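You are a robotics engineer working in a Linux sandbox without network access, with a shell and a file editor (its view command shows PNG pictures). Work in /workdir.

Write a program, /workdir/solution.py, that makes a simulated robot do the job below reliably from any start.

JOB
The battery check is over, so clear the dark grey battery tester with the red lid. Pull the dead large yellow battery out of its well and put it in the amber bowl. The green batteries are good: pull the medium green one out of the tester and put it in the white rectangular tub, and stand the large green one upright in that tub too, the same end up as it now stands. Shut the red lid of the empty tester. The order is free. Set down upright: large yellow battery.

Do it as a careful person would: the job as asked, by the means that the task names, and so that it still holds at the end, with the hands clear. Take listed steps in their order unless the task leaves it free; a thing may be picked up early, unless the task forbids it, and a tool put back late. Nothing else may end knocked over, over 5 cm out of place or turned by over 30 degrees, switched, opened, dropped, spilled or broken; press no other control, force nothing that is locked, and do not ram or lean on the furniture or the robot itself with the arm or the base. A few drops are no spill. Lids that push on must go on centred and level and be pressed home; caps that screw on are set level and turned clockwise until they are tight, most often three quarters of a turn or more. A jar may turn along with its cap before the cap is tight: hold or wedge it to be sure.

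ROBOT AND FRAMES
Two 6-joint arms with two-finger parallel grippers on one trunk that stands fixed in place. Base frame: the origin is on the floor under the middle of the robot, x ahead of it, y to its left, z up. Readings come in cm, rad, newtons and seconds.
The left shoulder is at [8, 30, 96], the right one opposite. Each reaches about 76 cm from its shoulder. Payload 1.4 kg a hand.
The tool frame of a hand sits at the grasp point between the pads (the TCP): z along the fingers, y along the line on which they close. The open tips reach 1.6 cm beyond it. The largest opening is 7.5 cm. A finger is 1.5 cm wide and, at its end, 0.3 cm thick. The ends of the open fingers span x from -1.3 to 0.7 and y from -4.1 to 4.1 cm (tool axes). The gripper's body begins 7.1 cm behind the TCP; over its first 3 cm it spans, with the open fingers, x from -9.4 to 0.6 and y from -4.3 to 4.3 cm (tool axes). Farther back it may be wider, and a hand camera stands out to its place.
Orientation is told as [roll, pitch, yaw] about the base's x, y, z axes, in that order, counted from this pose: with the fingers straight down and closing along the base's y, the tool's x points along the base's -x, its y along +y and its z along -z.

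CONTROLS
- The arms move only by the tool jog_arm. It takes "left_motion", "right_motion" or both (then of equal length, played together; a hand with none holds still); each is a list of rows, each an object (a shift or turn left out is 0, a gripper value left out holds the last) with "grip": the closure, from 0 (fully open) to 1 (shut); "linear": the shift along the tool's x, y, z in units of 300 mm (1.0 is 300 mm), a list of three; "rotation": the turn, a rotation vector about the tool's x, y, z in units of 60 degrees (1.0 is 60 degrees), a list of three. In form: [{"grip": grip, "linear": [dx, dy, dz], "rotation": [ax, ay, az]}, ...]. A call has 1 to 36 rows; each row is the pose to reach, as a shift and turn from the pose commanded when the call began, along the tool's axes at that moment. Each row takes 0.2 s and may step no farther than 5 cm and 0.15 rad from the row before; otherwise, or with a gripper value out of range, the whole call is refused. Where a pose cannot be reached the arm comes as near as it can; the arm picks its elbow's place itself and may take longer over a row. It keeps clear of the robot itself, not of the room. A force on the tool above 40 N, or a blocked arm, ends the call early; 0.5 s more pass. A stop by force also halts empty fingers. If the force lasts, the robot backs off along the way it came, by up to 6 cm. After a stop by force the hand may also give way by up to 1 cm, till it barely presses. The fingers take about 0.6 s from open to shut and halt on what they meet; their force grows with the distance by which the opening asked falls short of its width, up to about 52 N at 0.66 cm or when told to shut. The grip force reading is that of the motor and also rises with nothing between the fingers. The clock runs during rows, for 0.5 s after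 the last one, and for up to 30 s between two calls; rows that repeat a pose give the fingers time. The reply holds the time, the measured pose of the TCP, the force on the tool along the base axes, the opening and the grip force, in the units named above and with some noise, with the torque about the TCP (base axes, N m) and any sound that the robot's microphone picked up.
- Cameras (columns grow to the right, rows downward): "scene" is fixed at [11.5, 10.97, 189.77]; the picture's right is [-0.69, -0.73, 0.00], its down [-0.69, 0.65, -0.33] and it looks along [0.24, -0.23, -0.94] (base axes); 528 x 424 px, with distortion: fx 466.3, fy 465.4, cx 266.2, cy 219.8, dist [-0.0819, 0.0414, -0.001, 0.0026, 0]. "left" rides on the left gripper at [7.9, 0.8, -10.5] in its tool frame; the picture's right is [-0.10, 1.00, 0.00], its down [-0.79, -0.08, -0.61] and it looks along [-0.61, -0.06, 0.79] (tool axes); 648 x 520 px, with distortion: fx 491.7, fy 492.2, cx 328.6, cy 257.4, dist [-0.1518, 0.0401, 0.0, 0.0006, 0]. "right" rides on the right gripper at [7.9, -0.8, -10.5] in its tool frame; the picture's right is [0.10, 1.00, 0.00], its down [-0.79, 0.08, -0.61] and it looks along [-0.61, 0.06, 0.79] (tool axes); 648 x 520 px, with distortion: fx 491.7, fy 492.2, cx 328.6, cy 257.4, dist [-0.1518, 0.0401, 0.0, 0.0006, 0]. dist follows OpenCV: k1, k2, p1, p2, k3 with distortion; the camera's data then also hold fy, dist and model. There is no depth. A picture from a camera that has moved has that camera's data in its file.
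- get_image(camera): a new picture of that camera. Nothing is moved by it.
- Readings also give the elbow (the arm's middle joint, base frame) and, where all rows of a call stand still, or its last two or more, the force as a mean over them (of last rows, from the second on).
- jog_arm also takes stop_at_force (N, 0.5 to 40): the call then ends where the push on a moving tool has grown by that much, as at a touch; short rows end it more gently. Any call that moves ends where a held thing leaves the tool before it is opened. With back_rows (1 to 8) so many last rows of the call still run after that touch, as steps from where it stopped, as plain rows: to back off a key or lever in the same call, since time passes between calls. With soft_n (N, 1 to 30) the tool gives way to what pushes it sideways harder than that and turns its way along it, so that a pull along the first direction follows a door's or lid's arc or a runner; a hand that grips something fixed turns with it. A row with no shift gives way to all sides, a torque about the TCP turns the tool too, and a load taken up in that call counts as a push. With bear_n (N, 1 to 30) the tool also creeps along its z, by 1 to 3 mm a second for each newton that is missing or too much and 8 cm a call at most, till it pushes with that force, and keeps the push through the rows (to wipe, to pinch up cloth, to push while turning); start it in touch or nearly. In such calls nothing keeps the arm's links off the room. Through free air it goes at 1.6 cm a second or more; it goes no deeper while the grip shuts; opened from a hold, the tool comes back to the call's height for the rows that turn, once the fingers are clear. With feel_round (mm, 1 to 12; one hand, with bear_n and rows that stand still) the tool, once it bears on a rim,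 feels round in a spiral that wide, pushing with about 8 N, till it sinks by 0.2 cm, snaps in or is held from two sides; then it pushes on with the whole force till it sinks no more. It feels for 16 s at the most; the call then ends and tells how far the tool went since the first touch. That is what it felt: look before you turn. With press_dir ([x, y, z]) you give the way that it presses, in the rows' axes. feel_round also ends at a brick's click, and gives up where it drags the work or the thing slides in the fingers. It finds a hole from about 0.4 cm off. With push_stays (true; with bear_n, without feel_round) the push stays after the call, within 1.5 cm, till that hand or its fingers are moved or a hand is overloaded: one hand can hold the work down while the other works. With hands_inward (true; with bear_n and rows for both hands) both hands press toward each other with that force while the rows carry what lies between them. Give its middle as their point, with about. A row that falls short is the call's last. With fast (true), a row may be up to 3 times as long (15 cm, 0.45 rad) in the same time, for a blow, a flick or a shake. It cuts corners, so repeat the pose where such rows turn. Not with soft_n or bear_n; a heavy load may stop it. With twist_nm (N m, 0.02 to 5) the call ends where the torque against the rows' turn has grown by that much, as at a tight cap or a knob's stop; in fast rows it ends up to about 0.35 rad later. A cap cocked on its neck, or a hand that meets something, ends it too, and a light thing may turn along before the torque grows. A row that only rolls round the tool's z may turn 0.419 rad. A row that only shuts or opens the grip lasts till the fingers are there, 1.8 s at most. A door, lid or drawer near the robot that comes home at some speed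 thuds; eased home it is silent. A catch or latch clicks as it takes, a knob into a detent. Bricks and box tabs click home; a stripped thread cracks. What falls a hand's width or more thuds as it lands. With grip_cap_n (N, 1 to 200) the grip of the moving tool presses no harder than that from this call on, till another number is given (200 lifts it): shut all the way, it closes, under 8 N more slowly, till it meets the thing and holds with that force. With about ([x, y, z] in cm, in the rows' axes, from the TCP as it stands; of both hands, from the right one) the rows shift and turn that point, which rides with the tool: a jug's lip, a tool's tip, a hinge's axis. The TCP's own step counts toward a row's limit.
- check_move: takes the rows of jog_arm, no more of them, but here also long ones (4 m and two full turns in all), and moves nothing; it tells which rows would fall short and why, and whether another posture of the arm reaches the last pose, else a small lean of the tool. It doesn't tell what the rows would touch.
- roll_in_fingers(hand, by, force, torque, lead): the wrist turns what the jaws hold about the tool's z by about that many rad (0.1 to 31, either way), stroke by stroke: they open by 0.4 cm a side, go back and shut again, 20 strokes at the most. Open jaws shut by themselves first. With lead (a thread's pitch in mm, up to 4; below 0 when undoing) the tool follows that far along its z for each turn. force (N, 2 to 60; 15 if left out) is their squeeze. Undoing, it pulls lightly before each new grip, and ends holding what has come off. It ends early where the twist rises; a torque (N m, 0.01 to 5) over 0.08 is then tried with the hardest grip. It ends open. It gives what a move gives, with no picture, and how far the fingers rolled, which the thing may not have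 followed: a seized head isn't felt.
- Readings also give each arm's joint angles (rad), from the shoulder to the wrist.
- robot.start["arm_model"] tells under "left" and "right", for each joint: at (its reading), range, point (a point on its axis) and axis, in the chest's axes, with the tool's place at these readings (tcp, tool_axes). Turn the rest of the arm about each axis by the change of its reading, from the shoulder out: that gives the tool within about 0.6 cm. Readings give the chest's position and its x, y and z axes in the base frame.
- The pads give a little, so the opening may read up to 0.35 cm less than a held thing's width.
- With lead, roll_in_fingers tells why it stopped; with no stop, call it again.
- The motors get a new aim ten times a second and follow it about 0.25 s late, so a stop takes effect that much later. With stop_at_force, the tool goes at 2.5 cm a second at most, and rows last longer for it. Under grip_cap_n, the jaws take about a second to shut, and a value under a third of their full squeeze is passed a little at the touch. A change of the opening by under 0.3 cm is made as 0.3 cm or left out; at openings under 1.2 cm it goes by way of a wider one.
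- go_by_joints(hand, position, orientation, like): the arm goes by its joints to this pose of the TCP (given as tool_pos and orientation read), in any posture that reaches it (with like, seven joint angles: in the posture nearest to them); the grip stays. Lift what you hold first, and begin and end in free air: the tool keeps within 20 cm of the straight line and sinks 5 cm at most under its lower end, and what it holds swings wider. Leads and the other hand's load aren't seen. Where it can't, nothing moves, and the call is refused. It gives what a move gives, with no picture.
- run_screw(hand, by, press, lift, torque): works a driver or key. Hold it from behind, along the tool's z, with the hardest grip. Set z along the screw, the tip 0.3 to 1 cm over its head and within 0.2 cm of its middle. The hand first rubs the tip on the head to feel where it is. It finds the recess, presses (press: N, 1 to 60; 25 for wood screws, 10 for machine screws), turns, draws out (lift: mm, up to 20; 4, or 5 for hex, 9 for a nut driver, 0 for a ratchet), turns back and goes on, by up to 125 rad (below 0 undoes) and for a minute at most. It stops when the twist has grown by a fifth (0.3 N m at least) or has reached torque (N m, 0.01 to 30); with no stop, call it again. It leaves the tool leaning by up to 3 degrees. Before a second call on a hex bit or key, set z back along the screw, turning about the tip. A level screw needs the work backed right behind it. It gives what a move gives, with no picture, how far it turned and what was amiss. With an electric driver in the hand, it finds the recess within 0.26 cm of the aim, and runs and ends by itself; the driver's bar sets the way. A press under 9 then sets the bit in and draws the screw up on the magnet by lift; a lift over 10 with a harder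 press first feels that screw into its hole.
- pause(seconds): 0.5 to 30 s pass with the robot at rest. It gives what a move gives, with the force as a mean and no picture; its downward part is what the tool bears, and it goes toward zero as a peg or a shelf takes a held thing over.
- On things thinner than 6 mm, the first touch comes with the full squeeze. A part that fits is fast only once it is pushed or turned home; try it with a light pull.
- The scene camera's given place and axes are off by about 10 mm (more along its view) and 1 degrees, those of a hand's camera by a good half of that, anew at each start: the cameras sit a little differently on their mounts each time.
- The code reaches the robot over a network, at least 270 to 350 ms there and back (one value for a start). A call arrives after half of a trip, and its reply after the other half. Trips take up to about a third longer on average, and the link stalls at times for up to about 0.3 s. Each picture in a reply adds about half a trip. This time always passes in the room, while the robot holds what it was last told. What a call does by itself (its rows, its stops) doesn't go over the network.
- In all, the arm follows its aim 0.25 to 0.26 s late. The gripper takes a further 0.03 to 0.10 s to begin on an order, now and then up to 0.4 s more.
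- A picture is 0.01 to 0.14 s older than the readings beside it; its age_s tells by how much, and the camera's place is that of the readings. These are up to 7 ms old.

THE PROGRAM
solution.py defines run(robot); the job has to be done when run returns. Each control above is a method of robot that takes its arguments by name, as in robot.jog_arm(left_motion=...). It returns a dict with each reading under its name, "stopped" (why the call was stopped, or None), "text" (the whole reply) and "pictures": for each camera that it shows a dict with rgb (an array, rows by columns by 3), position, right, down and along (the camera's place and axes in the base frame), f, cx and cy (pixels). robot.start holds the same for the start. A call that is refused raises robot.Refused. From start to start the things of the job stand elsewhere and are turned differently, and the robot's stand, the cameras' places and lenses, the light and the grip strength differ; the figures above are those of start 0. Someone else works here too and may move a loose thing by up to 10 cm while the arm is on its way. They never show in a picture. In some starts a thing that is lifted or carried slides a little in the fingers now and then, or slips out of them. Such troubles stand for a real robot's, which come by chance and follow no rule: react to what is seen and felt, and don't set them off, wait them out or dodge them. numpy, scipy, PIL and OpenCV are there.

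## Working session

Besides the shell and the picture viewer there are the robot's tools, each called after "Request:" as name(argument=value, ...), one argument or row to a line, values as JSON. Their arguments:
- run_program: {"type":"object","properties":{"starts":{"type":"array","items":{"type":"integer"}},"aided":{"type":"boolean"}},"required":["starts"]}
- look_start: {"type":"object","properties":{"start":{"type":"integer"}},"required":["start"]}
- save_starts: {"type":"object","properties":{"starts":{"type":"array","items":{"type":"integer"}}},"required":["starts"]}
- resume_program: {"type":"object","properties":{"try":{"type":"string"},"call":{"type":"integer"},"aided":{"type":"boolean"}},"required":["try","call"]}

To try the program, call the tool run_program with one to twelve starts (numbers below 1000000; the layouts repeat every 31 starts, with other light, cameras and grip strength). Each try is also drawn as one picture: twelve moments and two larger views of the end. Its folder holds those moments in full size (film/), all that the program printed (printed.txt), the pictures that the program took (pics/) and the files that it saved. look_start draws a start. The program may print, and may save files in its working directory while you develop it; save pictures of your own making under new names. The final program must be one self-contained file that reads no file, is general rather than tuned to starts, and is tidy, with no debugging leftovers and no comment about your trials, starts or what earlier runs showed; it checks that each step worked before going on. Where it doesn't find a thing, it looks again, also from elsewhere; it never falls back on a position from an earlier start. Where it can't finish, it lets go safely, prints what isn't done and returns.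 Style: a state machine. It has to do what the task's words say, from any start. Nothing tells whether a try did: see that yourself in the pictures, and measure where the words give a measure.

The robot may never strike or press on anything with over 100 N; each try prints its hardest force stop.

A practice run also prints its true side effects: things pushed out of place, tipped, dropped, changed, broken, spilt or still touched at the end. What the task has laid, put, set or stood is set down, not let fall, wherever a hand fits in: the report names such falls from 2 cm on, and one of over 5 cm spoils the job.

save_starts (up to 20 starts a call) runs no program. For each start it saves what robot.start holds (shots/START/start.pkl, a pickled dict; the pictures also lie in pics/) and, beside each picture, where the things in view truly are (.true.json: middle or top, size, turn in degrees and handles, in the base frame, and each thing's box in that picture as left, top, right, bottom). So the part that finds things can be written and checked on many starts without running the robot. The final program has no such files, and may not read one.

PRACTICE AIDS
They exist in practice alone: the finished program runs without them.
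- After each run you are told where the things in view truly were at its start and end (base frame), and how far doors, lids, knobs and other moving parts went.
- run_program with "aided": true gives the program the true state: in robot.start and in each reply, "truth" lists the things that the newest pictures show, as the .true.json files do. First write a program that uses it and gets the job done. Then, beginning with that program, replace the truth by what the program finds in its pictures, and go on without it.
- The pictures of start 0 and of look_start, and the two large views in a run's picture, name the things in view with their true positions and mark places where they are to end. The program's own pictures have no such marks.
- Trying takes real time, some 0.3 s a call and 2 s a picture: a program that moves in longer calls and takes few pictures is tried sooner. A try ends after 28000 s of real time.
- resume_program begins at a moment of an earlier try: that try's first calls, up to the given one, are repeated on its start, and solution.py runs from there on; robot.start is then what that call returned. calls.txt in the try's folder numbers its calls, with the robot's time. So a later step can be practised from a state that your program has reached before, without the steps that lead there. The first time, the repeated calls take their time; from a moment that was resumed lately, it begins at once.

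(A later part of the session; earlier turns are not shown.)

```bash
cd /workdir && cat src/50_scene.py src/60_plan.py
```

```text
# ---------------------------------------------------------------- the scene camera

class SceneView(View):
    """A picture from the fixed camera, in which the arms hide a part."""

    def __init__(self, picture, hands):
        super().__init__(picture)
        mask = np.zeros(self.hidden.shape, np.uint8)
        for hand in hands:
            for centre, radius in hand.body():
                pixels = (radius + (0.7 if hand.calibrated else 2)) * self.focal[0] / self.camera.inner(centre)[2]
                cv2.circle(mask, tuple(int(value) for value in self.project(centre)), int(pixels), 1, -1)
        self.hidden = mask > 0


class Chart:
    """The counter as seen from straight above, true to scale at one height."""

    STEP, BORDER = 0.25, 14

    def __init__(self, view, height, middle=(55, 0), half=(25, 55)):
        self.places = self.grid(*np.add(half, self.BORDER)) + [middle[0], middle[1], COUNTER + height]
        self.pixels = view.project(self.places).astype(np.float32)
        self.seen = np.float32(view.shows(self.pixels))

    def grid(self, *half):
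        x, y = (np.arange(-round(far / self.STEP), round(far / self.STEP) + 1) * self.STEP for far in half)
        return np.stack(np.meshgrid(x, y, [0.0], indexing="ij"), -1)[:, :, 0]

    def draw(self, image):
        return cv2.remap(np.float32(image), self.pixels, None, cv2.INTER_LINEAR)

    def mean(self, layer, kernel):
        """The layer's mean under a kernel that is set on every place. It shrinks where little is seen."""
        kernel = np.float32(kernel / np.abs(kernel).sum())
        total, weight = (cv2.filter2D(np.float32(image), -1, mask, borderType=cv2.BORDER_CONSTANT)
                         for image, mask in ((layer * self.seen, kernel), (self.seen, np.abs(kernel))))
        return total / (0.85 * weight + 0.15)

    def peak(self, score):
        inside = (slice(int(self.BORDER / self.STEP), -int(self.BORDER / self.STEP)),) * 2
        best = np.unravel_index(score[inside].argmax(), score[inside].shape)
        return score[inside][best], np.r_[self.places[inside][best][:2], COUNTER]


def find_bowl(view, *region):
    """The bowl is an orange disc. Gives how well it shows, and its pose."""
    chart = Chart(view, Bowl.HEIGHT - 0.3, *region)
    radius = norm(chart.grid(12, 12)) - Bowl.RADIUS
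    orange = chart.draw(view.maps["orange"])
    rim = chart.mean(orange, (-2 < radius) & (radius < -0.2)) - chart.mean(orange, (0 < radius) & (radius < 1.8))
    score, place = chart.peak(0.7 * rim + 0.3 * chart.mean(orange, radius < 0))
    return score, level(place)


def find_tub(view, *region):
    """The tub is a rectangle of straight edges round a pale, smooth floor. Gives how well it shows, and its pose."""
    chart = Chart(view, Tub.HEIGHT - 0.3, *region)
    light = chart.draw(view.maps["pale"])
    slope = np.gradient(light, axis=0) + 1j * np.gradient(light, axis=1)
    lines = slope ** 2 / (np.abs(slope) ** 2 + 0.02 ** 2)
    grid, options = chart.grid(13, 13), []
    plain = (np.abs(slope) < 0.02) & (light > np.percentile(light, 90) - 0.55)
    batteries = cv2.dilate(chart.draw(view.maps["green"]), np.ones((11, 11), np.uint8)) > 0.5
    floor = chart.mean(plain | batteries, norm(grid) < Tub.HALF[1] - 2)
    for yaw in np.arange(0, 180, 4) * DEG:
        inside = Tub.HALF - np.abs(level(0 * UP, yaw).inner(grid)[..., :2])
        band = np.exp(-0.5 * ((inside.min(-1) - 0.2) / 0.35) ** 2) * np.sign(inside[..., 1] - inside[..., 0])
        score, place = chart.peak(chart.mean((lines * np.exp(-2j * yaw)).real, band) * ramp(floor, 0, 0.6))
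        options.append((score, level(place, yaw)))
    return max(options, key=lambda option: option[0])


def find_tester(view, model, lid, known):
    """The tester is fitted with the middle of its lid on each red patch. Gives how well it shows, and its pose."""
    starts = []
    for pixel, _ in blobs(view, "red", 5, known)[:8]:
        place = view.on_plane(pixel, COUNTER + lid[2])
        for yaw in np.arange(-180, 180, 15) * DEG if place is not None else ():
            guess = level(place - rot(yaw * UP) @ lid, yaw)
            shift, contrast = slide(view, model, guess, 10, 1)
            shifted = view.on_plane(pixel + shift, place[2])
            starts.append((contrast, guess if shifted is None else guess.shifted(shifted - place)))
    spread = spread_of([2, 2, 0], [0, 0, 0.2])
    options = [fit([(view, model)], guess, guess.outer(Tester.MIDDLE), spread, (6, 4, 3, 3))[::-1]
               for _, guess in sorted(starts, key=lambda pair: pair[0])[-4:]]
    return max(options, key=lambda option: option[0], default=(0, None))


def spot_tester(view, model, lid, known):
    """The same for a hand's picture, whose camera may be tilted otherwise than it is read."""
    starts = []
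    for (pixel, _), yaw, error in product(blobs(view, "red", 15, known)[:4], range(-60, 61, 15), (-3, 0, 3)):
        place = view.on_plane(pixel, COUNTER + lid[2] + error)
        if place is not None:
            guess = level(place - rot(yaw * DEG * UP) @ lid, yaw * DEG)
            starts.append((slide(view, model, guess, 48, 4)[1], guess))
    sights = [sight_tester(view, model, guess, 48) for _, guess in sorted(starts, key=lambda pair: pair[0])[-6:]]
    pose, found = max(sights, key=lambda pair: pair[1], default=(ORIGIN, 0))
    pose = pose.turned(between(pose.R[:, 2], UP), view.camera.p)
    return found, level(np.r_[pose.p[:2], COUNTER], bearing(pose.R[:, 0]))


def above_or_beside(height, top, beside):
    """Distance from an upright solid, given the height of a point and how far it is beside the solid."""
    above = height - top
    return np.where((above > 0) & (beside > 0), np.hypot(above, beside), np.maximum(above, beside))


class Scene:
    """What is known of the things on the counter, and how pictures update it."""

    def __init__(self, robot, hands):
        self.robot, self.hands, self.cells = robot, hands, job_cells()
        self.tester, self.tub, self.bowl = Tester(), Tub(), Bowl()
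        self.counter = None

    # ---- what is known

    def home(self, cell):
        return getattr(self, cell.home)

    def others(self, cell):
        return [other for other in self.cells if other is not cell and other.pose is not None]

    def is_done(self, cell):
        """A battery that has slipped into its home is not done: it has yet to be set down."""
        return (cell.set_down and cell.pose is not None and self.home(cell).depth(cell.pose.p) > 0
                and (stands(cell.pose) or not cell.upright))

    def floor_at(self, points):
        in_bowl = self.bowl.depth(points)
        return (COUNTER + Tub.FLOOR * (self.tub.depth(points) > 0) + 2.5 * (self.tester.depth(points) > 0.5)
                + (Bowl.FLOOR + 3 * ramp(-in_bowl, -5, 0) ** 2) * (in_bowl > Bowl.WALL))

    def room(self, points, cell):
        """How far the points are from walls, tester and other batteries, less the doubt about their places."""
        high, rooms = points[..., 2] - COUNTER, []
        for home in (self.tub, self.bowl):
            beside = np.abs(home.depth(points) - home.WALL / 2) - home.WALL / 2
            rooms.append(above_or_beside(high, home.HEIGHT, beside) - 0.7)
        for other in self.others(cell):
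            if not (other.in_well and cell.in_well):
                local = other.pose.inner(points)
                beside = norm(local[..., :2]) - other.radius
                rooms.append(above_or_beside(np.abs(local[..., 2]), other.length / 2, beside) - 0.4)
        x, y, _ = np.moveaxis(self.tester.pose.inner(points), -1, 0)
        for back, front, wide, top in self.tester.blocks()[:1 if cell.in_well else 3]:
            rooms.append(above_or_beside(high, top, np.max([x - back, front - x, np.abs(y) - wide], 0)) - 0.3)
        return np.min(rooms, 0)

    def is_counter(self, spot):
        """Whether the counter, which is much paler than the floor, reaches well round this spot."""
        view = self.counter
        ring = view.project([spot + far * heading(angle) for far in (3, 5.5) for angle in np.arange(12) * 30 * DEG])
        pale = np.percentile(view.maps["pale"], 90) - 0.6
        return np.mean(view.shows(ring) & (sample(view.maps["pale"], ring) > pale)) > 0.9

    # ---- the tester, the tub and the bowl

    def look(self):
        return SceneView(self.robot.get_image(camera="scene")["pictures"]["scene"], self.hands)

    def find(self, view, thing, *region):
        if thing is self.tester:
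            finder = spot_tester if isinstance(view, HandView) else find_tester
            reddish = [self.bowl] if self.bowl.pose else []
            return max((finder(view, thing.model(self.cells, lid), thing.on_lid(lid, 2.5), reddish)
                        for lid in {thing.lid, Tester.LID_OPEN}), key=lambda option: option[0])
        return (find_tub if thing is self.tub else find_bowl)(view, *region)

    def relocate(self, thing, pose):
        """Give a thing a new pose. The batteries in it go along."""
        for cell in self.cells:
            if thing is self.tester and cell.in_well:
                cell.pose = level(pose.outer(cell.well))
            elif thing is self.home(cell) and self.is_done(cell) and norm(pose.p - thing.pose.p) > 1:
                cell.pose = cell.pose.shifted(pose.p - thing.pose.p)
        thing.pose = pose

    def survey(self, view, things, strictness=1.0):
        """Find these things anew. Gives those that did not show."""
        missing = []
        for thing in things:
            score, pose = self.find(view, thing)
            if score > strictness * thing.LEAST_SCORE:
                self.relocate(thing, pose)
            else:
                missing.append(thing)
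        return missing

    def follow(self, home):
        """Look whether the tub or bowl, which the arm may partly hide, has been moved. If so, take its new place."""
        view = self.look()
        (here, _), (best, pose) = (self.find(view, home, home.pose.p, (far, far)) for far in (1.5, 12))
        moved = best > max(here + 0.15, home.LEAST_SCORE)
        if moved:
            self.relocate(home, pose)
        return moved

    def see_tester(self, view, model=None):
        """Update the tester from a hand's picture. Gives its pose as this picture shows it."""
        model, known = model or self.tester.model(self.cells), self.tester.pose
        pose, found = fit([(view, model)], known, known.outer(Tester.MIDDLE), spread_of([1] * 3, [0.02, 0.02, 0.04]))
        if found < 0.6:
            pose, found = max((pose, found), sight_tester(view, model, known, 240), key=lambda pair: pair[1])
        if found < 0.5:
            raise Setback("the tester is not where it was")
        upright = level(0 * UP, bearing(pose.R[:, 0]))
        self.tester.pose = upright.shifted(pose.outer(Tester.MIDDLE) - upright.outer(Tester.MIDDLE))
        for cell in self.cells:
            if cell.in_well:
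                cell.pose = level(pose.outer(cell.well))
        return pose

    def see_lid(self, view):
        self.tester.lid = lid_angle(view, self.tester, self.see_tester(view, Model(Tester.BODY)))

    # ---- the batteries

    def see_well(self, view, cell):
        """Update the tester, and look whether this battery is in its well."""
        pose = self.see_tester(view)
        cell.in_well = label_share(view, Model(cell.parts(cell.well, "plain") + Tester.BODY), pose, 1) > 0.15
        cell.pose = level(pose.outer(cell.well)) if cell.in_well else None
        return cell.in_well

    def check_well(self, view, cell):
        """Look whether a lost battery has gone back into its well."""
        seat = level(self.see_tester(view).outer(cell.well))
        self.screen(view, cell)
        pose, found = sight_resting(view, cell, seat, 1)
        if found > 0.5 and norm(pose.p - seat.p) < 0.7 and end_evidence(view, cell, seat) >= 0:
            cell.in_well, cell.pose, cell.sure_of_ends = True, seat, np.inf

    def screen(self, view, cell):
        """Tell the view what may hide a part of this battery."""
        view.screens = [(Tub.WALLS, self.tub.pose), (self.tester.model([]), self.tester.pose)]
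        view.screens += [(other.model, other.pose) for other in self.others(cell)]

    def over_floor(self, cell, pose):
        """How far a battery in this pose is above the height at which it would rest there."""
        return pose.p[2] - self.floor_at(pose.p) - cell.height(pose)

    def grounded(self, view, cell, pose):
        """From afar, the floor under a lying battery tells more about its distance than its size does."""
        ray = pose.p - view.camera.p
        share = 0.7 if lies(pose) and norm(ray) > 25 else 0
        return pose.shifted(-share * self.over_floor(cell, pose) * ray / min(ray[2], -1))

    def overlaps(self, cell, pose):
        """Whether a battery in this pose would run through another one."""
        return any(norm(pose.outer(cell.core)[:, None] - other.pose.outer(other.core)).min()
                   < 0.65 * (cell.radius + other.radius) for other in self.others(cell))

    def in_sight(self, view, cell):
        """How much of a battery the view should show."""
        self.screen(view, cell)
        return view.sees(cell.pose.outer(cell.rims)).mean()

    def see_cell(self, view, cell):
        """Update a battery from a hand's picture. Gives whether it is about where it was."""
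        place = cell.pose.p
        if cell.in_well:
            there = self.see_well(view, cell)
        else:
            self.screen(view, cell)
            pose, found = sight_resting(view, cell, cell.pose, 1.5)
            lies_still = lies(pose) and norm(pose.p - place) < 0.7
            there = found > (0.25 if lies_still else 0.4) and abs(self.over_floor(cell, pose)) < 2.5
            cell.pose = self.grounded(view, cell, pose)
            cell.weigh_ends(end_evidence(view, cell, pose))
        if not there:
            cell.lose(place)
        return there

    def spot(self, view, cell):
        """Search a hand's picture for a lost battery. One that the picture's edge cuts off needs another look.

        A battery that has not been taken yet still has its proper end up.
        """
        self.screen(view, cell)
        for pixel, area in blobs(view, cell.colour, 12, self.others(cell))[:5]:
            middle = view.on_plane(pixel, COUNTER + 2.5)
            if middle is None or norm(middle - view.camera.p) > 60 or view.on_plane(pixel, COUNTER + 7) is None:
                continue
            if 0.15 < area / (2 * cell.radius * cell.label * (view.focal[0] / norm(middle - view.camera.p)) ** 2) < 2.5:
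                sights = spot_cell(view, cell, pixel, self.floor_at(middle))
                pose, found = next((sight for sight in sights if not self.overlaps(cell, sight[0])), (None, 0))
                if found > 0.55 and abs(self.over_floor(cell, pose)) < 1.7:
                    cell.last_place = pose.p
                    if view.shows(view.project(pose.outer(cell.rims))).mean() > 0.85:
< truncated lines 293-370 >
...elf.hands, self.scene, self.tried = hands, scene, []
        self.attitudes = attitudes(range(-40, 41, 10), range(-108, 109, 12))
        self.rakes = attitudes((-20, 0, 20), range(-90, 91, 30))

    def rooms(self, hand, stops, cell, held=None):
        """The room that the arm, with the battery if it is held, has at each (pose, opening)."""
        points = []
        for pose, opening in stops:
            spheres = hand_spheres(opening)
            if held:
                spheres = np.vstack([spheres, np.c_[held.outer(cell.rims), np.zeros(len(cell.rims))]])
            points.append(np.vstack([pose.outer(spheres[:, :3]), hand.arm.forearm(pose)]))
        points, forearm = np.array(points), (0, len(points[0]) - len(spheres))
        over_floor = points[..., 2] - self.scene.floor_at(points) + np.pad(2 * (spheres[:, 2] > -4), forearm)
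        radii = np.pad(spheres[:, 3], forearm, constant_values=3.5)
        return (np.minimum(self.scene.room(points, cell), over_floor) - radii).min(1)

    def cost(self, hand, stops, cell):
        margin = hand.margin(*[pose for pose, _ in stops])
        if margin < 0.4:
            return np.inf
        room = self.rooms(hand, stops, cell).min()
        return 0.5 * max(0, 2.5 - margin) + 2 * max(0, 1 - room) + 10 * max(0, -room)

    # ---- taking hold

    def tip_room(self, cell, grasp):
        """How far behind the axis of a fallen battery the TCP has to stay for the fingertips to clear the floor."""
        dip = np.abs(grasp.axes[2]) @ [0.65, grasp.opening / 2 + 0.27, 1.6]
        height = cell.height(cell.pose) + (grasp.kind == "neck") * self.DEPTH * cell.pose.R[2, 2]
        return max(self.PAD, (dip + 0.25 - height) / -grasp.axes[2, 2])

    def approach(self, cell, grasp):
        """Poses to pause just before the battery, and to grip it."""
        axes, middle = grasp.axes, cell.pose.p
        if grasp.kind == "top":
            grip = Pose(middle + (cell.length / 2 - self.DEPTH) * UP - self.SHORT * ahead(axes), axes)
            walled = max(self.scene.tub.depth(middle), self.scene.bowl.depth(middle)) > 0
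            return grip.shifted(2 * walled * UP - 3.6 * ahead(axes)), grip
        if grasp.kind == "rake":
            tip = middle - (cell.radius + grasp.run_up) * grasp.push + (cell.radius - 1.6 + 0.65 * abs(axes[2, 0])) * UP
            grip = Pose(tip - 1.6 * axes[:, 2], axes)
            return grip.shifted(3 * UP), grip
        point = cell.pose.outer((grasp.kind == "neck") * (cell.length / 2 - self.DEPTH) * UP)
        grip = Pose(point - self.tip_room(cell, grasp) * axes[:, 2], axes)
        return grip.shifted(without(1.5 * UP, axes[:, 1]) - 2 * axes[:, 2]), grip

    def outlook(self, cell, grasp):
        """The pose from which the hand has a look at the battery before it goes near."""
        out = heading(grasp.hand.radial(cell.pose.p))
        tilt = np.arctan2(grasp.axes[:, 2] @ out, -grasp.axes[2, 2])
        axes = rot(np.clip(tilt - 42 * DEG, -15 * DEG, 14 * DEG) * np.cross(UP, out)) @ grasp.axes
        look = Pose(cell.pose.p - axes @ [-2.5, 0, 11.5], axes)
        return look.shifted(max(0, COUNTER + 9 - look.p[2]) * UP)

    def rate(self, cell, grasp):
        """The grasp with the cost of its reach and room added. Nothing else may come between the closing fingers."""
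        before, grip = self.approach(cell, grasp)
        if grasp.cost == np.inf or grasp.hand.margin(grip) < 0.4:
            return grasp._replace(cost=np.inf)
        stops = [(self.outlook(cell, grasp), grasp.opening), (before, grasp.opening)]
        if grasp.kind == "rake":
            stops += [(grip.shifted(far * grasp.push), 0) for far in (1.5 * (grasp.run_up < 0), self.RAKE)]
        else:
            shut = cell.span(grasp.kind)
            stops += [(before.toward(grip, 0.5), grasp.opening), (grip, grasp.opening),
                      (grip, (grasp.opening + shut) / 2), (grip.shifted(3 * UP), shut)]
        return grasp._replace(cost=grasp.cost + self.cost(grasp.hand, stops, cell))

    def well_cost(self, cell, yaw):
        """The fingers pass best between two batteries when the neighbour lies a little farther off."""
        turn = wrap(yaw - bearing(self.scene.tester.pose.R[:, 0]))
        for other in self.scene.others(cell):
            if other.in_well:
                away = turn * np.sign(other.well[1] - cell.well[1]) / DEG
                return (away - 8) ** 2 / 400 if -16 < away < 30 else np.inf
        return (turn / DEG) ** 2 / 1500 if abs(turn) < 36 * DEG else np.inf

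    def standing_grasps(self, cell, hand):
        """The best grasp at each tilt of the tool."""
        radial = hand.radial(cell.pose.p)
        if cell.in_well:
            gap = 0.8 if any(other.in_well for other in self.scene.others(cell)) else 1.4
        else:
            gap = 0.8 if self.scene.room(cell.pose.outer(cell.rims[2::3]), cell).min() < 1.5 else 2.6
        costs = [0.8 * abs(turn) + (self.well_cost(cell, radial + turn) if cell.in_well else 0) for turn in self.TURNS]
        return [by_cost(self.rate(cell, Grasp(cost + abs(tilt - 45 * DEG), hand, tool_axes(radial + turn, tilt),
                                              "top", 2 * cell.radius + gap))
                        for turn, cost in zip(self.TURNS, costs))[0] for tilt in self.TILTS]

    def fallen_grasps(self, cell, hand):
        """All ways to take or rake a fallen battery, not yet rated."""
        axis, facing, grasps = cell.pose.R[:, 2], rot(hand.radial(cell.pose.p) * UP), []
        detour = 3 * ramp(hand.distance(self.scene.home(cell).pose.p), 58, 68)
        for cost, axes in self.attitudes:
            axes = facing @ axes
            skew, tilt = np.arcsin(min(1, abs(axis @ axes[:, 1]))), standing_tilt(axis @ axes)
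            cost += (6 if lies(cell.pose) else 1) * axes[2, 1] ** 2 + 6 * cell.upright + detour
            if skew > 78 * DEG:
                grasps.append(Grasp(cost + 1 + 30 * np.cos(skew) ** 2, hand, axes, "ends", FULL_OPENING))
            for dislike, gap in ((0, 1.6), (1.5, 0.8)) if skew < 28 * DEG else ():
                side = Grasp(cost + dislike + 8 * skew ** 2, hand, axes, "side",
                             (2 * cell.radius + 2 * np.sin(skew)) / np.cos(skew) + gap)
                grasps.append(side)
                if cell.upright and 25 * DEG < tilt < 78 * DEG and skew < 20 * DEG:
                    grasps.append(side._replace(kind="neck", cost=side.cost - 6 + 6 * max(0, tilt - 55 * DEG)))
        grasps = [grasp for grasp in grasps if self.tip_room(cell, grasp) < 1.25]
        for push in (side * unit(np.cross(UP, axis)) for side in (-1, 1)):
            end = cell.pose.shifted(self.RAKE * push)
            cramping = 2 * max(0, 2 - self.scene.room(end.outer(cell.rims), cell).min())
            dislike = 4.5 + 5 * cell.upright + cramping + 0.5 * max(0, hand.distance(end.p) - 58)
            if self.scene.is_counter(end.p):
                grasps += [Grasp(cost + dislike + 2 * (run_up < 0), hand, facing @ axes, "rake", 0, push, run_up)
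                           for (cost, axes), run_up in product(self.rakes, (1.0, -0.7))]
        return grasps

    def with_sequel(self, cell, grasp):
        """A grasp by the top with the cost of setting the battery down added. To lay it, a flat grasp is best."""
        if cell.upright and not stands(cell.pose):
            return grasp._replace(cost=grasp.cost + 25 * max(0, -grasp.axes[2, 2] - 0.5))
        held = gripped(self.approach(cell, grasp)[1].inverse() @ cell.pose, grasp.kind)
        return grasp._replace(cost=grasp.cost + self.best_place(cell, grasp.hand, held, grasp.axes).cost)

    def plan(self, cell, present):
        """The cheapest grasp, or None. The present hand is liked better, and what has failed here before less."""
        failed = [grasp for place, grasp in self.tried if norm(place - cell.pose.p) < 1.5]

        def dislike(grasp):
            alike = [0.7 + 2 * (np.trace(old.axes.T @ grasp.axes) > 2.93) for old in failed if old.kind == grasp.kind]
            return sum(alike) + 0.4 * (grasp.hand is not present)

        options, complete = ((self.standing_grasps, self.with_sequel) if on_end(cell.pose)
                             else (self.fallen_grasps, self.rate))
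        best = Grasp(self.HOPELESS, None, None, None, None)
        for grasp in by_cost(grasp._replace(cost=grasp.cost + dislike(grasp))
                             for hand in self.hands for grasp in options(cell, hand)):
            if grasp.cost < best.cost:
                best = by_cost([best, complete(cell, grasp)])[0]
        return best if best.hand else None

    # ---- setting down

    def stance(self, cell, held, spot, way):
        """The tool's pose in which the held battery rests on the spot with its axis as the way has it."""
        axes = rot(between(way.axes @ held.R[:, 2], way.axis)) @ way.axes
        return Pose(spot.point + cell.height(Pose(spot.point, axes @ held.R)) * UP - axes @ held.p, axes)

    def place_cost(self, cell, hand, held, spot, way):
        down, opening = self.stance(cell, held, spot, way), cell.release_opening(held)
        margin = hand.margin(down, down.shifted(self.HOVER * UP))
        if margin < 0.1:
            return np.inf
        cost = self.cost(hand, [(down, opening), (hand.within_reach(down.shifted(5 * UP)), opening)], cell)
        cost += 2 * max(0, 1 - margin)
        if cell.upright and way.axis[2] < 0.8:
            neck_room = self.scene.room(spot.point + 4 * way.axis + 2 * UP, cell)
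            cost += 6 * spot.is_home + 0.4 * max(0, hand.distance(spot.point) - 51) + max(0, 4 - neck_room)
        return cost

    def elbow_room(self, cell, point):
        gaps = [norm((other.pose.p - point)[:2]) for other in self.scene.others(cell)]
        return max(0, 7.5 - min(gaps, default=9)) ** 2 / 2

    def home_spots(self, cell, hand):
        """Spots in the battery's home. One that leaves room for another battery is liked better."""
        scene, home, spots = self.scene, self.scene.home(cell), []
        shared = any(other.home == cell.home and not scene.is_done(other) for other in scene.cells if other is not cell)
        for point in home.spots():
            off = home.pose.inner(point)
            cost = 0.6 * max(0, 6 - home.depth(point)) + 0.05 * norm(off[:2]) + self.elbow_room(cell, point)
            if shared:
                cost += max(0, 4 - abs(off[0])) - 0.08 * (point - home.pose.p) @ heading(hand.radial(point)) + 0.5
            spots.append(Spot(cost, point, True))
        return spots

    def relay_spots(self, cell):
        """Free spots on the counter from which the hand on the home's side can take the battery on."""
        scene, spots, detour = self.scene, [], self.RELAY_COST + max(0, cell.times_taken - 4)
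        taker = min(self.hands, key=lambda hand: hand.distance(scene.home(cell).pose.p))
        for x, y in product(range(-21, 0, 3), range(-51, 52, 3)):
            point = np.r_[scene.tester.pose.p[:2] + [x, y], COUNTER]
            room = -max(thing.depth(point) for thing in (scene.tub, scene.bowl, scene.tester))
            if room > 3.5 and (x < -9 or abs(y) < 19) and scene.is_counter(point):
                cost = 0.4 * max(0, 7 - room) + 0.3 * max(0, taker.distance(point) - 54) + 0.02 * abs(y)
                spots.append(Spot(detour + cost + self.elbow_room(cell, point), point, False))
        return spots

    def ways_down(self, cell, held, axes):
        """Ways for a tool straight ahead of its arm to stand the held battery, or else to lay it.

        It may be let go leaning a little. One that has yet to be stood up is laid across the arm.
        """
        axis, ways = unit(held.R[:, 2] * [1, 0, 1]), []
        for end in (1,) if cell.upright else (1, -1):
            tilt = standing_tilt(end * axis)
            for lean, turn in product(np.array([0, 6, 12, 18, -8, -16]) * DEG, np.array([0, -20, 20, -40, 40]) * DEG):
                if 0 < tilt - lean < 70 * DEG and abs(held.R[1, 2]) < 0.5:
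                    down = tool_axes(turn, tilt - lean)
                    ways.append(Way(0.8 * abs(turn) + 3 * bool(lean) + 12 * lean ** 2, down, down @ axis))
        for cost, down in () if ways and abs(axes[2] @ axis) > 0.9 else self.attitudes:
            laid = down @ held.R[:, 2]
            if abs(laid[2]) < 0.3:
                askew = abs(bearing(laid)) - 108 * DEG
                cost += 12 * laid[2] ** 2 + 4 * down[2, 1] ** 2 + cell.upright * (8 + 8 * askew ** 2)
                ways.append(Way(cost, down, laid))
        return by_cost(ways)

    def best_place(self, cell, hand, held, axes):
        """The cheapest spot and way to set down a battery that is held by a tool with these axes."""
        def best_of(spots, best):
            for spot in by_cost(spots):
                facing = rot(hand.radial(spot.point) * UP)
                for way in ways:
                    if spot.cost + way.cost >= best.cost:
                        break
                    way = Way(way.cost, facing @ way.axes, facing @ way.axis)
                    if np.trace(axes.T @ way.axes) > -0.3:
                        cost = spot.cost + way.cost + self.place_cost(cell, hand, held, spot, way)
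                        best = by_cost([best, Place(cost, spot, way)])[0]
            return best

        ways = self.ways_down(cell, held, axes)
        at_home = best_of(self.home_spots(cell, hand), Place(self.HOPELESS, None, None))
        return at_home if at_home.cost < self.RELAY_COST else best_of(self.relay_spots(cell), at_home)

    # ---- carrying

    def route(self, cell, hand, held, down):
        """Poses that take the held battery over its spot with most room, and no higher than is needed."""
        def at_height(pose, rise):
            for _ in range(2):
                lowest = (pose @ held).outer(cell.rims)[:, 2].min()
                pose = hand.within_reach(pose.shifted((COUNTER + self.CARRY_HEIGHT + rise - lowest) * UP))
            return pose

        start, routes = hand.goal, []
        risen = start.p[2] - at_height(start, 0).p[2]
        rises = [rise for rise in (0, 2.5, 5, 9) if rise > min(risen - 1.5, 4)]
        for rise, (back, bow) in product(rises, ((0, 0), (4, 0), (0, 6), (4, 6), (4, 12))):
            first, last = at_height(start.shifted(-back * ahead(start.R)), rise), at_height(down, rise)
            middle = first.toward(last, 0.5)
            middle = at_height(middle.shifted(-bow * heading(hand.radial(middle.p))), rise)
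            way = [first, middle, last, at_height(down, 0)]
            poses = [first] + [pose for a, b in zip(way, way[1:]) for pose in a.steps_to(b, 1.5, 0.2)][:-1]
            rooms = self.rooms(hand, [(pose, hand.width) for pose in poses], cell, held)
            cost = 0.5 * rise + 0.1 * (back + bow) + (np.maximum(0, 1.5 - rooms) ** 2).sum()
            routes.append((cost + 10 * max(0, -hand.margin(*poses)), way))
        return min(routes, key=lambda route: route[0])[1]
```

```bash
cd /workdir && sed -n 288,315p src/50_scene.py; sed -n 1,60p src/60_plan.py; sed -n 285,306p src/30_vision.py
```

```text
                sights = spot_cell(view, cell, pixel, self.floor_at(middle))
                pose, found = next((sight for sight in sights if not self.overlaps(cell, sight[0])), (None, 0))
                if found > 0.55 and abs(self.over_floor(cell, pose)) < 1.7:
                    cell.last_place = pose.p
                    if view.shows(view.project(pose.outer(cell.rims))).mean() > 0.85:
                        cell.pose = self.grounded(view, cell, pose)
                        cell.weigh_ends(end_evidence(view, cell, pose) + 3 * pose.R[2, 2] * (not cell.times_taken))
                    return

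    def take_stock(self, view):
        """Check the loose batteries that a hand's picture should show, and search it for the lost ones."""
        for cell in self.cells:
            if cell.pose is not None and not cell.in_well:
                if self.in_sight(view, cell) > 0.6 and norm(cell.pose.p - view.camera.p) < 42:
                    self.see_cell(view, cell)
        for cell in self.cells:
            if cell.pose is None:
                self.spot(view, cell)

    def patches(self, cell):
        """Places where the scene camera shows the colour of a lost battery, the likeliest first."""
        view = self.look()
        near = self.tester.pose.p if cell.last_place is None else cell.last_place
        places = [view.on_plane(pixel, COUNTER + cell.radius)
                  for pixel, area in blobs(view, cell.colour, 4, self.others(cell)) if area < 900]
        return sorted((place for place in places if norm(place - near) < 35), key=lambda place: norm(place - near))


# ---------------------------------------------------------------- planning

Grasp = namedtuple("Grasp", "cost hand axes kind opening push run_up", defaults=[None, 0])
Spot = namedtuple("Spot", "cost point is_home")
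Way = namedtuple("Way", "cost axes axis")
Place = namedtuple("Place", "cost spot way")


def hand_spheres(opening):
    """Spheres (x, y, z, radius in the tool frame) that cover the fingers, the gripper and its camera."""
    half = opening / 2
    finger = np.array([[0.2, half + 0.1, 1.3, 0.4], [0.1, half + 0.3, -1, 0.6], [-1.5, half + 0.3, -1, 0.6],
                       [-0.3, half + 0.8, -3, 1.0], [-0.6, half + 1.2, -5, 1.3], [-4, half + 1.2, -5, 1.3],
                       [-1.4, 3, -9, 2.1], [-7.4, 3, -9, 2.1]])
    return np.vstack([finger, finger * [1, -1, 1, 1], [[8.6, 0, -11.4, 2.2], [4, 0, -11.5, 1.2]]])


def attitudes(sides, rolls):
    """Axes of a tool that works straight ahead of its arm, from these angles of the wrist, each with its cost."""
    return [(0.8 * abs(side) + 0.3 * abs(roll) + 1.5 * abs(tilt - 35 * DEG),
             tool_axes(0, tilt) @ rot([side, 0, 0]) @ rot(roll * UP))
            for tilt, side, roll in product(np.arange(0, 66, 5) * DEG, np.array(sides) * DEG, np.array(rolls) * DEG)]


def by_cost(options):
    return sorted(options, key=lambda option: option.cost)


def gripped(held, kind):
    """A battery's pose in the tool frame once the closing fingers have centred it and turned it square."""
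    axis = held.R[:, 2]
    square = axis * ([0, 1, 0] if kind == "ends" else [1, 0, 1])
    return Pose(held.p * [1, 0, 1], rot(between(axis, square)) @ held.R)


def standing_tilt(axis):
    """The tilt of the tool at which this axis, given in the tool frame, points straight up."""
    return np.arctan2(-axis[0], -axis[2])


class Planner:
    """Chooses a grasp, the spot where the battery is set down, and the way there.

    A battery on its end is taken by its "top". A fallen one that lies across the arm is taken by its "neck" with
    the wrist rolled over, so that it can be turned upright. Otherwise it is taken by its "side" or its "ends" and
    laid down anew, or the fingertips "rake" it out into the open first.
    """

    TILTS = np.arange(30, 69, 2.5) * DEG
    TURNS = np.array([0, -10, 10, -20, 20, -30, 30, -40, 40]) * DEG
    DEPTH, SHORT, PAD, RAKE = 1.5, 0.3, 0.85, 4.5
    CARRY_HEIGHT, HOVER, RELAY_COST, HOPELESS = 6.2, 1.5, 3, 30

    def __init__(self, hands, scene):
        self.hands, self.scene, self.tried = hands, scene, []
        self.attitudes = attitudes(range(-40, 41, 10), range(-108, 109, 12))
        self.rakes = attitudes((-20, 0, 20), range(-90, 91, 30))

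    def rooms(self, hand, stops, cell, held=None):
        """The room that the arm, with the battery if it is held, has at each (pose, opening)."""
                contrast = (image[inner] - image[outer]) * (free[inner] & free[outer])
                score += np.abs(contrast) if rank == Model.BARE else contrast
    row, column = np.unravel_index(score.argmax(), score.shape)
    return (np.array([column, row]) - count) * cell, score.max() / max(len(pixels), 1)


def fit_mount(hand, views):
    """Measure where the hand's camera sits from the outline of the fingers in its pictures."""
    grid = np.stack(np.meshgrid(*[np.arange(-2, 2.01, 0.2)] * 3), -1).reshape(-1, 3)
    score, sights = -0.4 * norm(grid) ** 2, []
    for view in views:
        view, fingers = View(view.picture, hand.told_mount, blur=1.0), Fingers(view.width)
        points, _, normals, _ = trace(view, fingers, ORIGIN)
        pixels = view.project(points + grid[:, None])
        contrast = sample(view.maps["dark"], pixels - 5 * normals) - sample(view.maps["dark"], pixels + 5 * normals)
        score += np.clip(contrast, -0.2, 0.5).sum(1)
        sights.append((view, fingers))
    start = ORIGIN.shifted(grid[score.argmax()])
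    tool, found = fit(sights, start, hand.told_mount.p, spread_of([0.6] * 3, [0.012] * 3), (14, 10, 6, 4, 3))
    return tool.inverse() @ hand.told_mount, found
```

```bash
cd /workdir && cat src/70_job.py
```

```text
# ---------------------------------------------------------------- the state machine

class Job:
    """Each state is a method that does its step, checks it and returns the next state."""

    CELL_TRIES, LID_TRIES, ROOM_TRIES, SETBACKS, SURE = 45, 6, 5, 50, 0.7
    LID_FORCES = (14, 21, 27, 33, 38)

    def __init__(self, robot):
        self.hands = [Hand(robot, side) for side in ("left", "right")]
        self.scene = Scene(robot, self.hands)
        self.cells, self.tester = self.scene.cells, self.scene.tester
        self.planner = Planner(self.hands, self.scene)
        self.hand = self.hands[0]
        self.cell = self.grasp = self.opening = self.place = self.held = None
        self.lid_shut, self.missing, self.inspected, self.tries = False, [], [], Counter()

    def run(self):
        """Go from state to state. Whatever goes wrong in one is told and leads to recovery, or at last to the end."""
        state, setbacks = self.survey, 0
        while state and setbacks < self.SETBACKS + 3:
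            try:
                state = state()
            except Exception as setback:
                print(f"{state.__name__}: {setback}")
                setbacks += 1
                state = self.recover if setbacks < self.SETBACKS else self.give_up
        left = [f"the {cell.name} is not set down {'upright ' * cell.upright}in the {cell.home}"
                for cell in self.cells if not self.scene.is_done(cell)]
        left += [] if self.lid_shut else ["the lid is not shut"]
        print("Not done: " + "; ".join(left) if left else "The job is done.")

    # ---- moves that the states share

    def clear_of(self, hand, pose):
        """A pose drawn back from this one and high enough to travel at."""
        return hand.within_reach(pose.shifted(max(0, COUNTER + 15 - pose.p[2]) * UP - 3 * heading(hand.radial(pose.p))))

    def withdraw(self, hand):
        """Lift the hand from among the things."""
        if hand.goal.p[2] < COUNTER + 9:
            hand.swing(hand.within_reach(hand.goal.shifted(5 * UP - 1.5 * ahead(hand.goal.R))), pace=1.0)
        if hand.goal.p[2] < COUNTER + 14:
            hand.swing(self.clear_of(hand, hand.goal), FULL_OPENING)

    def park(self, *hands):
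        """Move hands out of the scene camera's view of the counter."""
        for hand in hands:
            yaw = np.sign(hand.arm.base[1]) * 35 * DEG
            rest = Pose(hand.arm.base * [1, 1, 0] + 24 * heading(yaw) + (COUNTER + 17) * UP, tool_axes(yaw, 30 * DEG))
            if norm(hand.goal.p - rest.p) > 2:
                self.withdraw(hand)
                hand.swing(rest)

    def take(self, hand):
        """Make this the working hand, with the other one out of its way."""
        self.park(*[other for other in self.hands if other is not hand])
        self.hand = hand

    def nearest_hand(self, place):
        return min(self.hands, key=lambda hand: hand.distance(place))

    def first_of(self, loose):
        """The loose battery that is nearest to its home, unless it has fallen and another stands in its way."""
        cell = max(loose, key=lambda cell: self.scene.home(cell).depth(cell.pose.p))
        for other in self.scene.others(cell):
            in_the_way = on_end(other.pose) and not other.in_well and norm(other.pose.p - cell.pose.p) < 7
            if in_the_way and not on_end(cell.pose) and self.tries["room"] < self.ROOM_TRIES:
                self.tries["room"] += 1
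                return other
        return cell

    def travel(self, pose):
        self.withdraw(self.hand)
        self.hand.swing(self.clear_of(self.hand, pose), FULL_OPENING)
        self.hand.swing(pose, pace=2.0)

    def look_at(self, target, best_tilt, turn=0.0):
        """Bring the working hand to where its camera shows the target under the fingertips, tilted much as asked."""
        hand = self.hand
        self.withdraw(hand)
        tilts = np.r_[np.arange(best_tilt, 60 * DEG, 2 * DEG), np.arange(best_tilt, 0, -2 * DEG)]
        for share, tilt in product((1, 0.7, 0.4, 0), tilts):
            axes = tool_axes(hand.radial(target) + share * turn, tilt)
            eye = (COUNTER + 15.5) * UP + axes @ hand.told_mount.p
            far = (eye[2] - target[2]) * np.tan(tilt + 20 * DEG + 6 * DEG * ramp(tilt, 25 * DEG, 40 * DEG))
            pose = Pose((target - eye - far * ahead(axes)) * [1, 1, 0] + (COUNTER + 15.5) * UP, axes)
            if hand.margin(pose) > 1.6 and (self.tester.pose is None or self.tester.depth(pose.p) < -3):
                hand.swing(pose, FULL_OPENING)
                return hand.look()
        raise Setback("there is no pose to look from")

    def next_turn(self, subject, angle):
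        """Count a try. Each one is made from another side than the last."""
        self.tries[subject] += 1
        return (-angle, 0, angle)[self.tries[subject] % 3]

    def holds(self):
        return -0.55 < self.hand.width - self.cell.span(self.grasp.kind) < (0.4 if self.grasp.kind == "ends" else 0.13)

    def shut(self):
        """Close the fingers. They are opened a little and closed again while the battery sticks askew."""
        hand = self.hand
        hand.grip(0)
        for _ in range(3):
            if not self.holds() and self.cell.span(self.grasp.kind) < hand.width < FULL_OPENING - 0.5:
                hand.grip(hand.width + 0.4)
                hand.grip(0)
        if not self.holds():
            raise Setback(f"the fingers did not close on the {self.cell.name} alone")

    def see_held(self):
        """Update how the battery sits in the fingers."""
        if not self.holds():
            raise Setback(f"the {self.cell.name} is not in the fingers")
        self.held = sight_held(self.hand.look(), self.cell, self.held)

    # ---- states: getting to know the place

    def survey(self):
        """Map the counter with the scene camera."""
        scene, self.cell = self.scene, None
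        self.park(*self.hands)
        scene.counter = scene.look()
        self.missing = scene.survey(scene.counter, [scene.bowl, scene.tub, scene.tester])
        return self.look_round if scene.tester in self.missing else self.calibrate

    def look_round(self):
        """Look with the hands for what the scene camera does not show well: the tester first, as it calibrates them."""
        scene, turn = self.scene, self.next_turn("round", 15 * DEG)
        sought = [self.tester] if self.tester in self.missing else self.missing
        self.missing = [thing for thing in self.missing if thing not in sought]
        for side in (0, 15, 30, -15, -30):
            if sought:
                target = np.array([56, side, COUNTER])
                self.take(self.nearest_hand(target))
                sought = scene.survey(self.look_at(target, 25 * DEG, turn), sought)
        for thing in scene.survey(scene.counter, sought, strictness=0.75):
            if thing.pose is None:
                raise Setback(f"the {thing.NAME} was not found")
        return self.calibrate

    def calibrate(self):
        """Measure the errors of each hand against the tester."""
        scene = self.scene
        for hand in self.hands:
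            if not hand.calibrated:
                self.take(hand)
                view = self.look_at(self.tester.pose.outer(Tester.MIDDLE), 40 * DEG, self.next_turn(hand, 12 * DEG))
                hand.grip(4.2)
                hand.mount, found = fit_mount(hand, [view, hand.look()])
                if found < 0.45:
                    raise Setback("the fingers were not found in the picture")
                view.place()
                seen, found = sight_tester(view, self.tester.model(self.cells), self.tester.pose, 200)
                score, now = scene.find(scene.look(), self.tester)
                if found < 0.55 or (score > Tester.LEAST_SCORE and norm(now.p - self.tester.pose.p) > 1.5):
                    raise Setback("the tester is not where it was")
                hand.calibrate(view, seen, self.tester.pose)
                view.place()
                for cell in self.cells:
                    if cell.pose is None and not self.missing:
                        scene.spot(view, cell)
        return self.look_round if self.missing else self.choose

    def choose(self):
        """Loose batteries come first, since they may stand in the way of those in the tester."""
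        todo = [cell for cell in self.cells if not self.scene.is_done(cell) and self.tries[cell] < self.CELL_TRIES]
        self.cell = next((cell for cell in todo if cell.pose is None), None)
        if self.cell:
            return self.search
        if not todo:
            leave_lid = self.lid_shut or self.tries["lid"] >= self.LID_TRIES or any(cell.in_well for cell in self.cells)
            return self.inspect if leave_lid else self.check_lid
        loose = [cell for cell in todo if not cell.in_well]
        if loose:
            self.cell = self.first_of(loose)
            if self.cell.upright and self.cell.sure_of_ends < self.SURE and not self.scene.is_done(self.cell):
                return self.examine
        plans = [(cell, self.planner.plan(cell, self.hand)) for cell in ([self.cell] if loose else todo)]
        self.cell, grasp = min(plans, key=lambda pair: pair[1].cost if pair[1] else np.inf)
        self.tries[self.cell] += 1 if grasp else 8
        if not grasp:
            raise Setback(f"no hand can take the {self.cell.name}")
        self.take(grasp.hand)
        self.grasp = grasp
        return self.aim

    def search(self):
        """Look where the scene camera shows the battery's colour, in its well, where it was last, and all round."""
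        cell, scene = self.cell, self.scene
        turn = self.next_turn(cell, 25 * DEG)
        targets = scene.patches(cell)[:3] + [cell.last_place] * (cell.last_place is not None)
        targets += [self.tester.pose.p + [x, side * y, 0]
                    for x, y in ((-16, 8), (-10, 22), (3, 12)) for side in (-1, 1)]
        for target in targets:
            target = np.r_[target[:2], COUNTER + 2]
            hands = sorted(self.hands, key=lambda hand: hand.distance(target))
            for hand in [hand for hand, most in zip(hands, (76, 66)) if hand.distance(target) < most]:
                self.take(hand)
                view = self.look_at(target, 20 * DEG, turn)
                if cell.well is not None and self.tester.depth(target) > -2:
                    scene.check_well(view, cell)
                scene.take_stock(view)
                if cell.pose is not None:
                    return self.choose
        self.tries[cell] += 8
        raise Setback(f"the {cell.name} was not found")

    def examine(self):
        """Look at a battery that was lost from the side, until it is clear which end is which."""
        cell = self.cell
        self.tries[cell] += 1
        axis, tilt = cell.pose.R[:, 2], (45 if on_end(cell.pose) else 10) * DEG
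        views = [(hand, turn) for hand in self.hands for turn in np.array([-45, -20, 0, 20, 45]) * DEG
                 if hand is self.hand or hand.distance(cell.pose.p) < 66]
        views.sort(key=lambda view: abs(heading(view[0].radial(cell.pose.p) + view[1]) @ axis)
                   + 0.4 * (view[0] is not self.hand) + 0.1 * abs(view[1]))
        for hand, turn in views[:5]:
            if cell.sure_of_ends < self.SURE:
                self.take(hand)
                view = self.look_at(cell.pose.p, tilt, turn)
                if self.scene.in_sight(view, cell) > 0.4 and not self.scene.see_cell(view, cell):
                    raise Setback(f"the {cell.name} is not where it was")
        cell.sure_of_ends = max(cell.sure_of_ends, self.SURE)
        return self.choose

    # ---- states: moving a battery

    def aim(self):
        """Look at the battery from close by; plan anew if it is not where it was thought to be."""
        cell, planned = self.cell, self.cell.pose
        self.planner.tried.append((planned.p, self.grasp))
        self.travel(self.planner.outlook(cell, self.grasp))
        if not self.scene.see_cell(self.hand.look(), cell):
            raise Setback(f"the {cell.name} is not where it was")
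        if has_moved(cell.pose, planned, 2 if on_end(planned) else 1, 10 * DEG):
            self.planner.tried.pop()
            return self.choose
        self.opening = self.grasp.opening
        before = self.planner.approach(cell, self.grasp)[0]
        self.hand.move(self.hand.within_reach(before.shifted(UP - ahead(before.R))), opening=self.opening)
        return self.rake if self.grasp.kind == "rake" else self.reach

    def reach(self):
        """Line the fingers up just before the battery, then put them round it."""
        cell, hand, grasp = self.cell, self.hand, self.grasp
        before, grip = self.planner.approach(cell, grasp)
        for _ in range(4):
            hand.move(before, pace=0.6)
            hand.settle()
            planned = cell.pose
            if not self.scene.see_cell(hand.look(), cell) or has_moved(cell.pose, planned, 2, 25 * DEG):
                raise Setback(f"the {cell.name} has moved")
            before, grip = self.planner.approach(cell, grasp)
            off = without(hand.pose.p - before.p, unit(grip.p - before.p))
            if abs(off @ grasp.axes[:, 1]) < 0.2 and norm(off) < 0.45:
                break
        if norm(off) > 1:
            raise Setback(f"the fingers could not be lined up with the {cell.name}")
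        hand.move(grip, pace=0.5)
        if not hand.settle(0.25):
            raise Setback("something is in the way of the fingers")
        return self.close

    def rake(self):
        """Roll a fallen battery out into the open with the fingertips."""
        cell, hand, push = self.cell, self.hand, Planner.RAKE * self.grasp.push
        before, touch = self.planner.approach(cell, self.grasp)
        hand.move(before, pace=0.6)
        hand.settle()
        cell.lose(cell.pose.p + push / 2)
        hand.move(touch, pace=0.3)
        hand.move(touch.shifted(push), pace=0.3)
        return self.survey

    def close(self):
        """Grip the battery; the opening tells whether it is in the fingers."""
        held = gripped(self.hand.pose.inverse() @ self.cell.pose, self.grasp.kind)
        self.cell.times_taken += 1
        self.shut()
        self.held, self.place, self.cell.set_down, self.inspected = held, None, False, []
        return self.lift

    def lift(self):
        """Draw the battery straight up, and look at how it sits in the fingers."""
        cell, hand = self.cell, self.hand
        hand.move(hand.within_reach(hand.goal.shifted(3 * UP)), pace=0.5)
        hand.settle(0.4)
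        self.see_held()
        cell.in_well = False
        return self.carry if self.place or cell.is_secure(self.held) else self.put_back

    def put_back(self):
        """Set a battery that has slid to the fingertips down where it was taken, to take it anew."""
        print(f"lift: the {self.cell.name} has slid in the fingers")
        self.let_go()
        return self.survey

    def carry(self):
        """Take the battery over its home, or over a spot from which it can be taken on better.

        The spot is chosen anew if the home has been moved or the battery has shifted in the fingers meanwhile.
        """
        cell, hand, planner, home = self.cell, self.hand, self.planner, self.scene.home(self.cell)
        self.scene.follow(home)
        cost, spot, way = self.place = planner.best_place(cell, hand, self.held, hand.goal.R)
        if spot is None:
            raise Setback(f"there is no spot for the {cell.name}")
        hand.move(*planner.route(cell, hand, self.held, planner.stance(cell, self.held, spot, way)))
        hand.settle(0.4)
        self.see_held()
        moved = spot.is_home and self.scene.follow(home)
        if not moved and planner.place_cost(cell, hand, self.held, spot, way) < cost + 3:
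            return self.lower
        self.tries[cell] += 1
        if self.tries[cell] > self.CELL_TRIES:
            raise Setback(f"the {cell.name} could not be brought over a good spot")
        return self.carry

    def lower(self):
        """Lower the battery until it rests on the floor of its spot."""
        hand, down = self.hand, self.planner.stance(self.cell, self.held, self.place.spot, self.place.way)
        hand.move(down.shifted(Planner.HOVER * UP), pace=1.0)
        hand.settle(0.25)
        if not hand.touch_down(5.6):
            raise Setback(f"the {self.cell.name} met no floor")
        if hand.pose.p[2] > down.p[2] + 2:
            raise Setback(f"the {self.cell.name} met something above the floor")
        return self.release

    def release(self):
        """Take the weight off the battery and open the fingers."""
        cell, hand = self.cell, self.hand
        pose = hand.pose @ self.held
        hand.move(hand.goal.shifted(0.5 * (hand.pose.p[2] - hand.goal.p[2]) * UP))
        self.opening = cell.release_opening(self.held)
        hand.grip(self.opening)
        cell.pose, cell.set_down, self.held = cell.released(pose), True, None
        return self.verify

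    def verify(self):
        """Look whether the battery has stayed as it was set down."""
        cell = self.cell
        view = self.look_at(cell.pose.p, 32 * DEG)
        if not self.scene.see_cell(view, cell):
            raise Setback(f"the {cell.name} did not stay as it was set down")
        return self.choose

    # ---- states: the lid

    def on_tab(self, angle, tilt, hook, above, far=6.17):
        """The pose in which the shut fingers lie on the lid's tab, far from the hinge, and reach on by hook."""
        tester = self.tester
        square = bearing(tester.pose.R[:, 0])
        axes = tool_axes(square + 0.6 * wrap(self.hand.radial(tester.pose.p) - square), tilt)
        return Pose(tester.pose.outer(tester.on_lid(angle, far)) - axes @ [0.65, 0, 1.6 - hook] + above * UP, axes)

    def steepest_tilt(self, least, angle, *place):
        """The least tilt of the tool, from this one on, at which the hand gets to a place on the tab."""
        for tilt in np.arange(least, 90 * DEG, 3 * DEG):
            if self.hand.margin(self.on_tab(angle, tilt, *place)) > 1.2:
                return tilt
        raise Setback("the lid is out of reach")

    def check_lid(self):
        """Measure the lid's angle. Until the catch has taken it, the lid rests a little ajar."""
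        tester = self.tester
        self.tries["lid"] += 1
        self.take(self.nearest_hand(tester.pose.p))
        self.scene.see_lid(self.look_at(tester.pose.outer(Tester.MIDDLE), 37 * DEG))
        self.lid_shut = tester.lid < (8 if self.hand.heard_click else 1.5) * DEG
        self.hand.heard_click = False
        if self.lid_shut or self.tries["lid"] >= self.LID_TRIES:
            return self.choose
        return self.pull_lid if tester.lid > 12 * DEG else self.press_lid

    def pull_lid(self):
        """Hook the fingers over the tab and draw the lid down along its arc."""
        hand, tester = self.hand, self.tester
        tilt = self.steepest_tilt(45 * DEG, tester.lid, 2.2, 2.5)
        low_tilt, bear = self.steepest_tilt(min(tilt, 55 * DEG), 0, 1.8, 2), 1.5 + self.tries["lid"]
        arc = [self.on_tab(share * Tester.LID_OPEN, low_tilt + share * (tilt - low_tilt), 1 + 1.2 * share,
                           -0.8 - (bear - 0.8) * share) for share in np.linspace(tester.lid / Tester.LID_OPEN, 0, 11)]
        over = self.on_tab(tester.lid, tilt, 2.2, 2.5)
        hand.swing(self.clear_of(hand, over.shifted(UP - 4 * ahead(over.R))), 0)
        hand.move(hand.within_reach(over.shifted(UP)), over, pace=1.0)
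        hand.settle(0.3)
        tester.lid = Tester.LID_AJAR
        hand.move(*arc, pace=0.6)
        return self.check_lid if hand.heard_click else self.press_lid

    def press_lid(self):
        """Line the fingertips up over the tab, then press harder and harder until the catch clicks."""
        hand, far = self.hand, 4.5 + 0.08 * self.tries["lid"]
        tilt = self.steepest_tilt(35 * DEG, 0, 0, 3, far)
        over = self.on_tab(0, tilt, 0, 3, far)
        if norm(hand.goal.p - over.p) > 7:
            hand.swing(self.clear_of(hand, over), 0)
        hand.move(over, pace=1.0)
        hand.settle(0.25)
        with suppress(Setback):
            self.scene.see_tester(hand.look())
        for force in self.LID_FORCES:
            hand.move(self.on_tab(0, tilt, 0, 1.6, far), pace=0.6)
            if hand.heard_click or not hand.settle(0.2) or not hand.press(force):
                break
        return self.check_lid

    # ---- states: ending

    def inspect(self):
        """Look once more at all that was set down."""
        scene = self.scene
        self.park(*self.hands)
        scene.survey(scene.look(), [scene.tub, scene.bowl])
        for cell in self.cells:
            if scene.is_done(cell) and cell not in self.inspected:
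                self.inspected.append(cell)
                self.take(self.nearest_hand(cell.pose.p))
                if not scene.see_cell(self.look_at(cell.pose.p, 32 * DEG), cell) or not scene.is_done(cell):
                    raise Setback(f"the {cell.name} is no longer in its place")
        return self.finish

    def finish(self):
        self.park(*self.hands)

    def let_go(self):
        """Open the fingers. A battery that they still hold is first lowered onto what is under it."""
        cell, hand = self.cell, self.hand
        if self.held is not None:
            if self.holds():
                with suppress(Setback):
                    hand.touch_down(20)
                cell.set_down = True
            cell.lose((hand.pose @ self.held).p)
            self.held = None
        if cell and self.opening and hand.width < self.opening:
            hand.grip(self.opening)

    def recover(self):
        """Go on with a battery that is still held; otherwise get clear and take stock."""
        cell, hand = self.cell, self.hand
        if self.held is not None:
            hand.grip(0)
            self.tries[cell] += 2
            if self.holds() and self.tries[cell] < self.CELL_TRIES:
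                return self.lift
        self.let_go()
        return self.survey

    def give_up(self):
        self.let_go()
        return self.finish


def run(robot):
    Job(robot).run()
```

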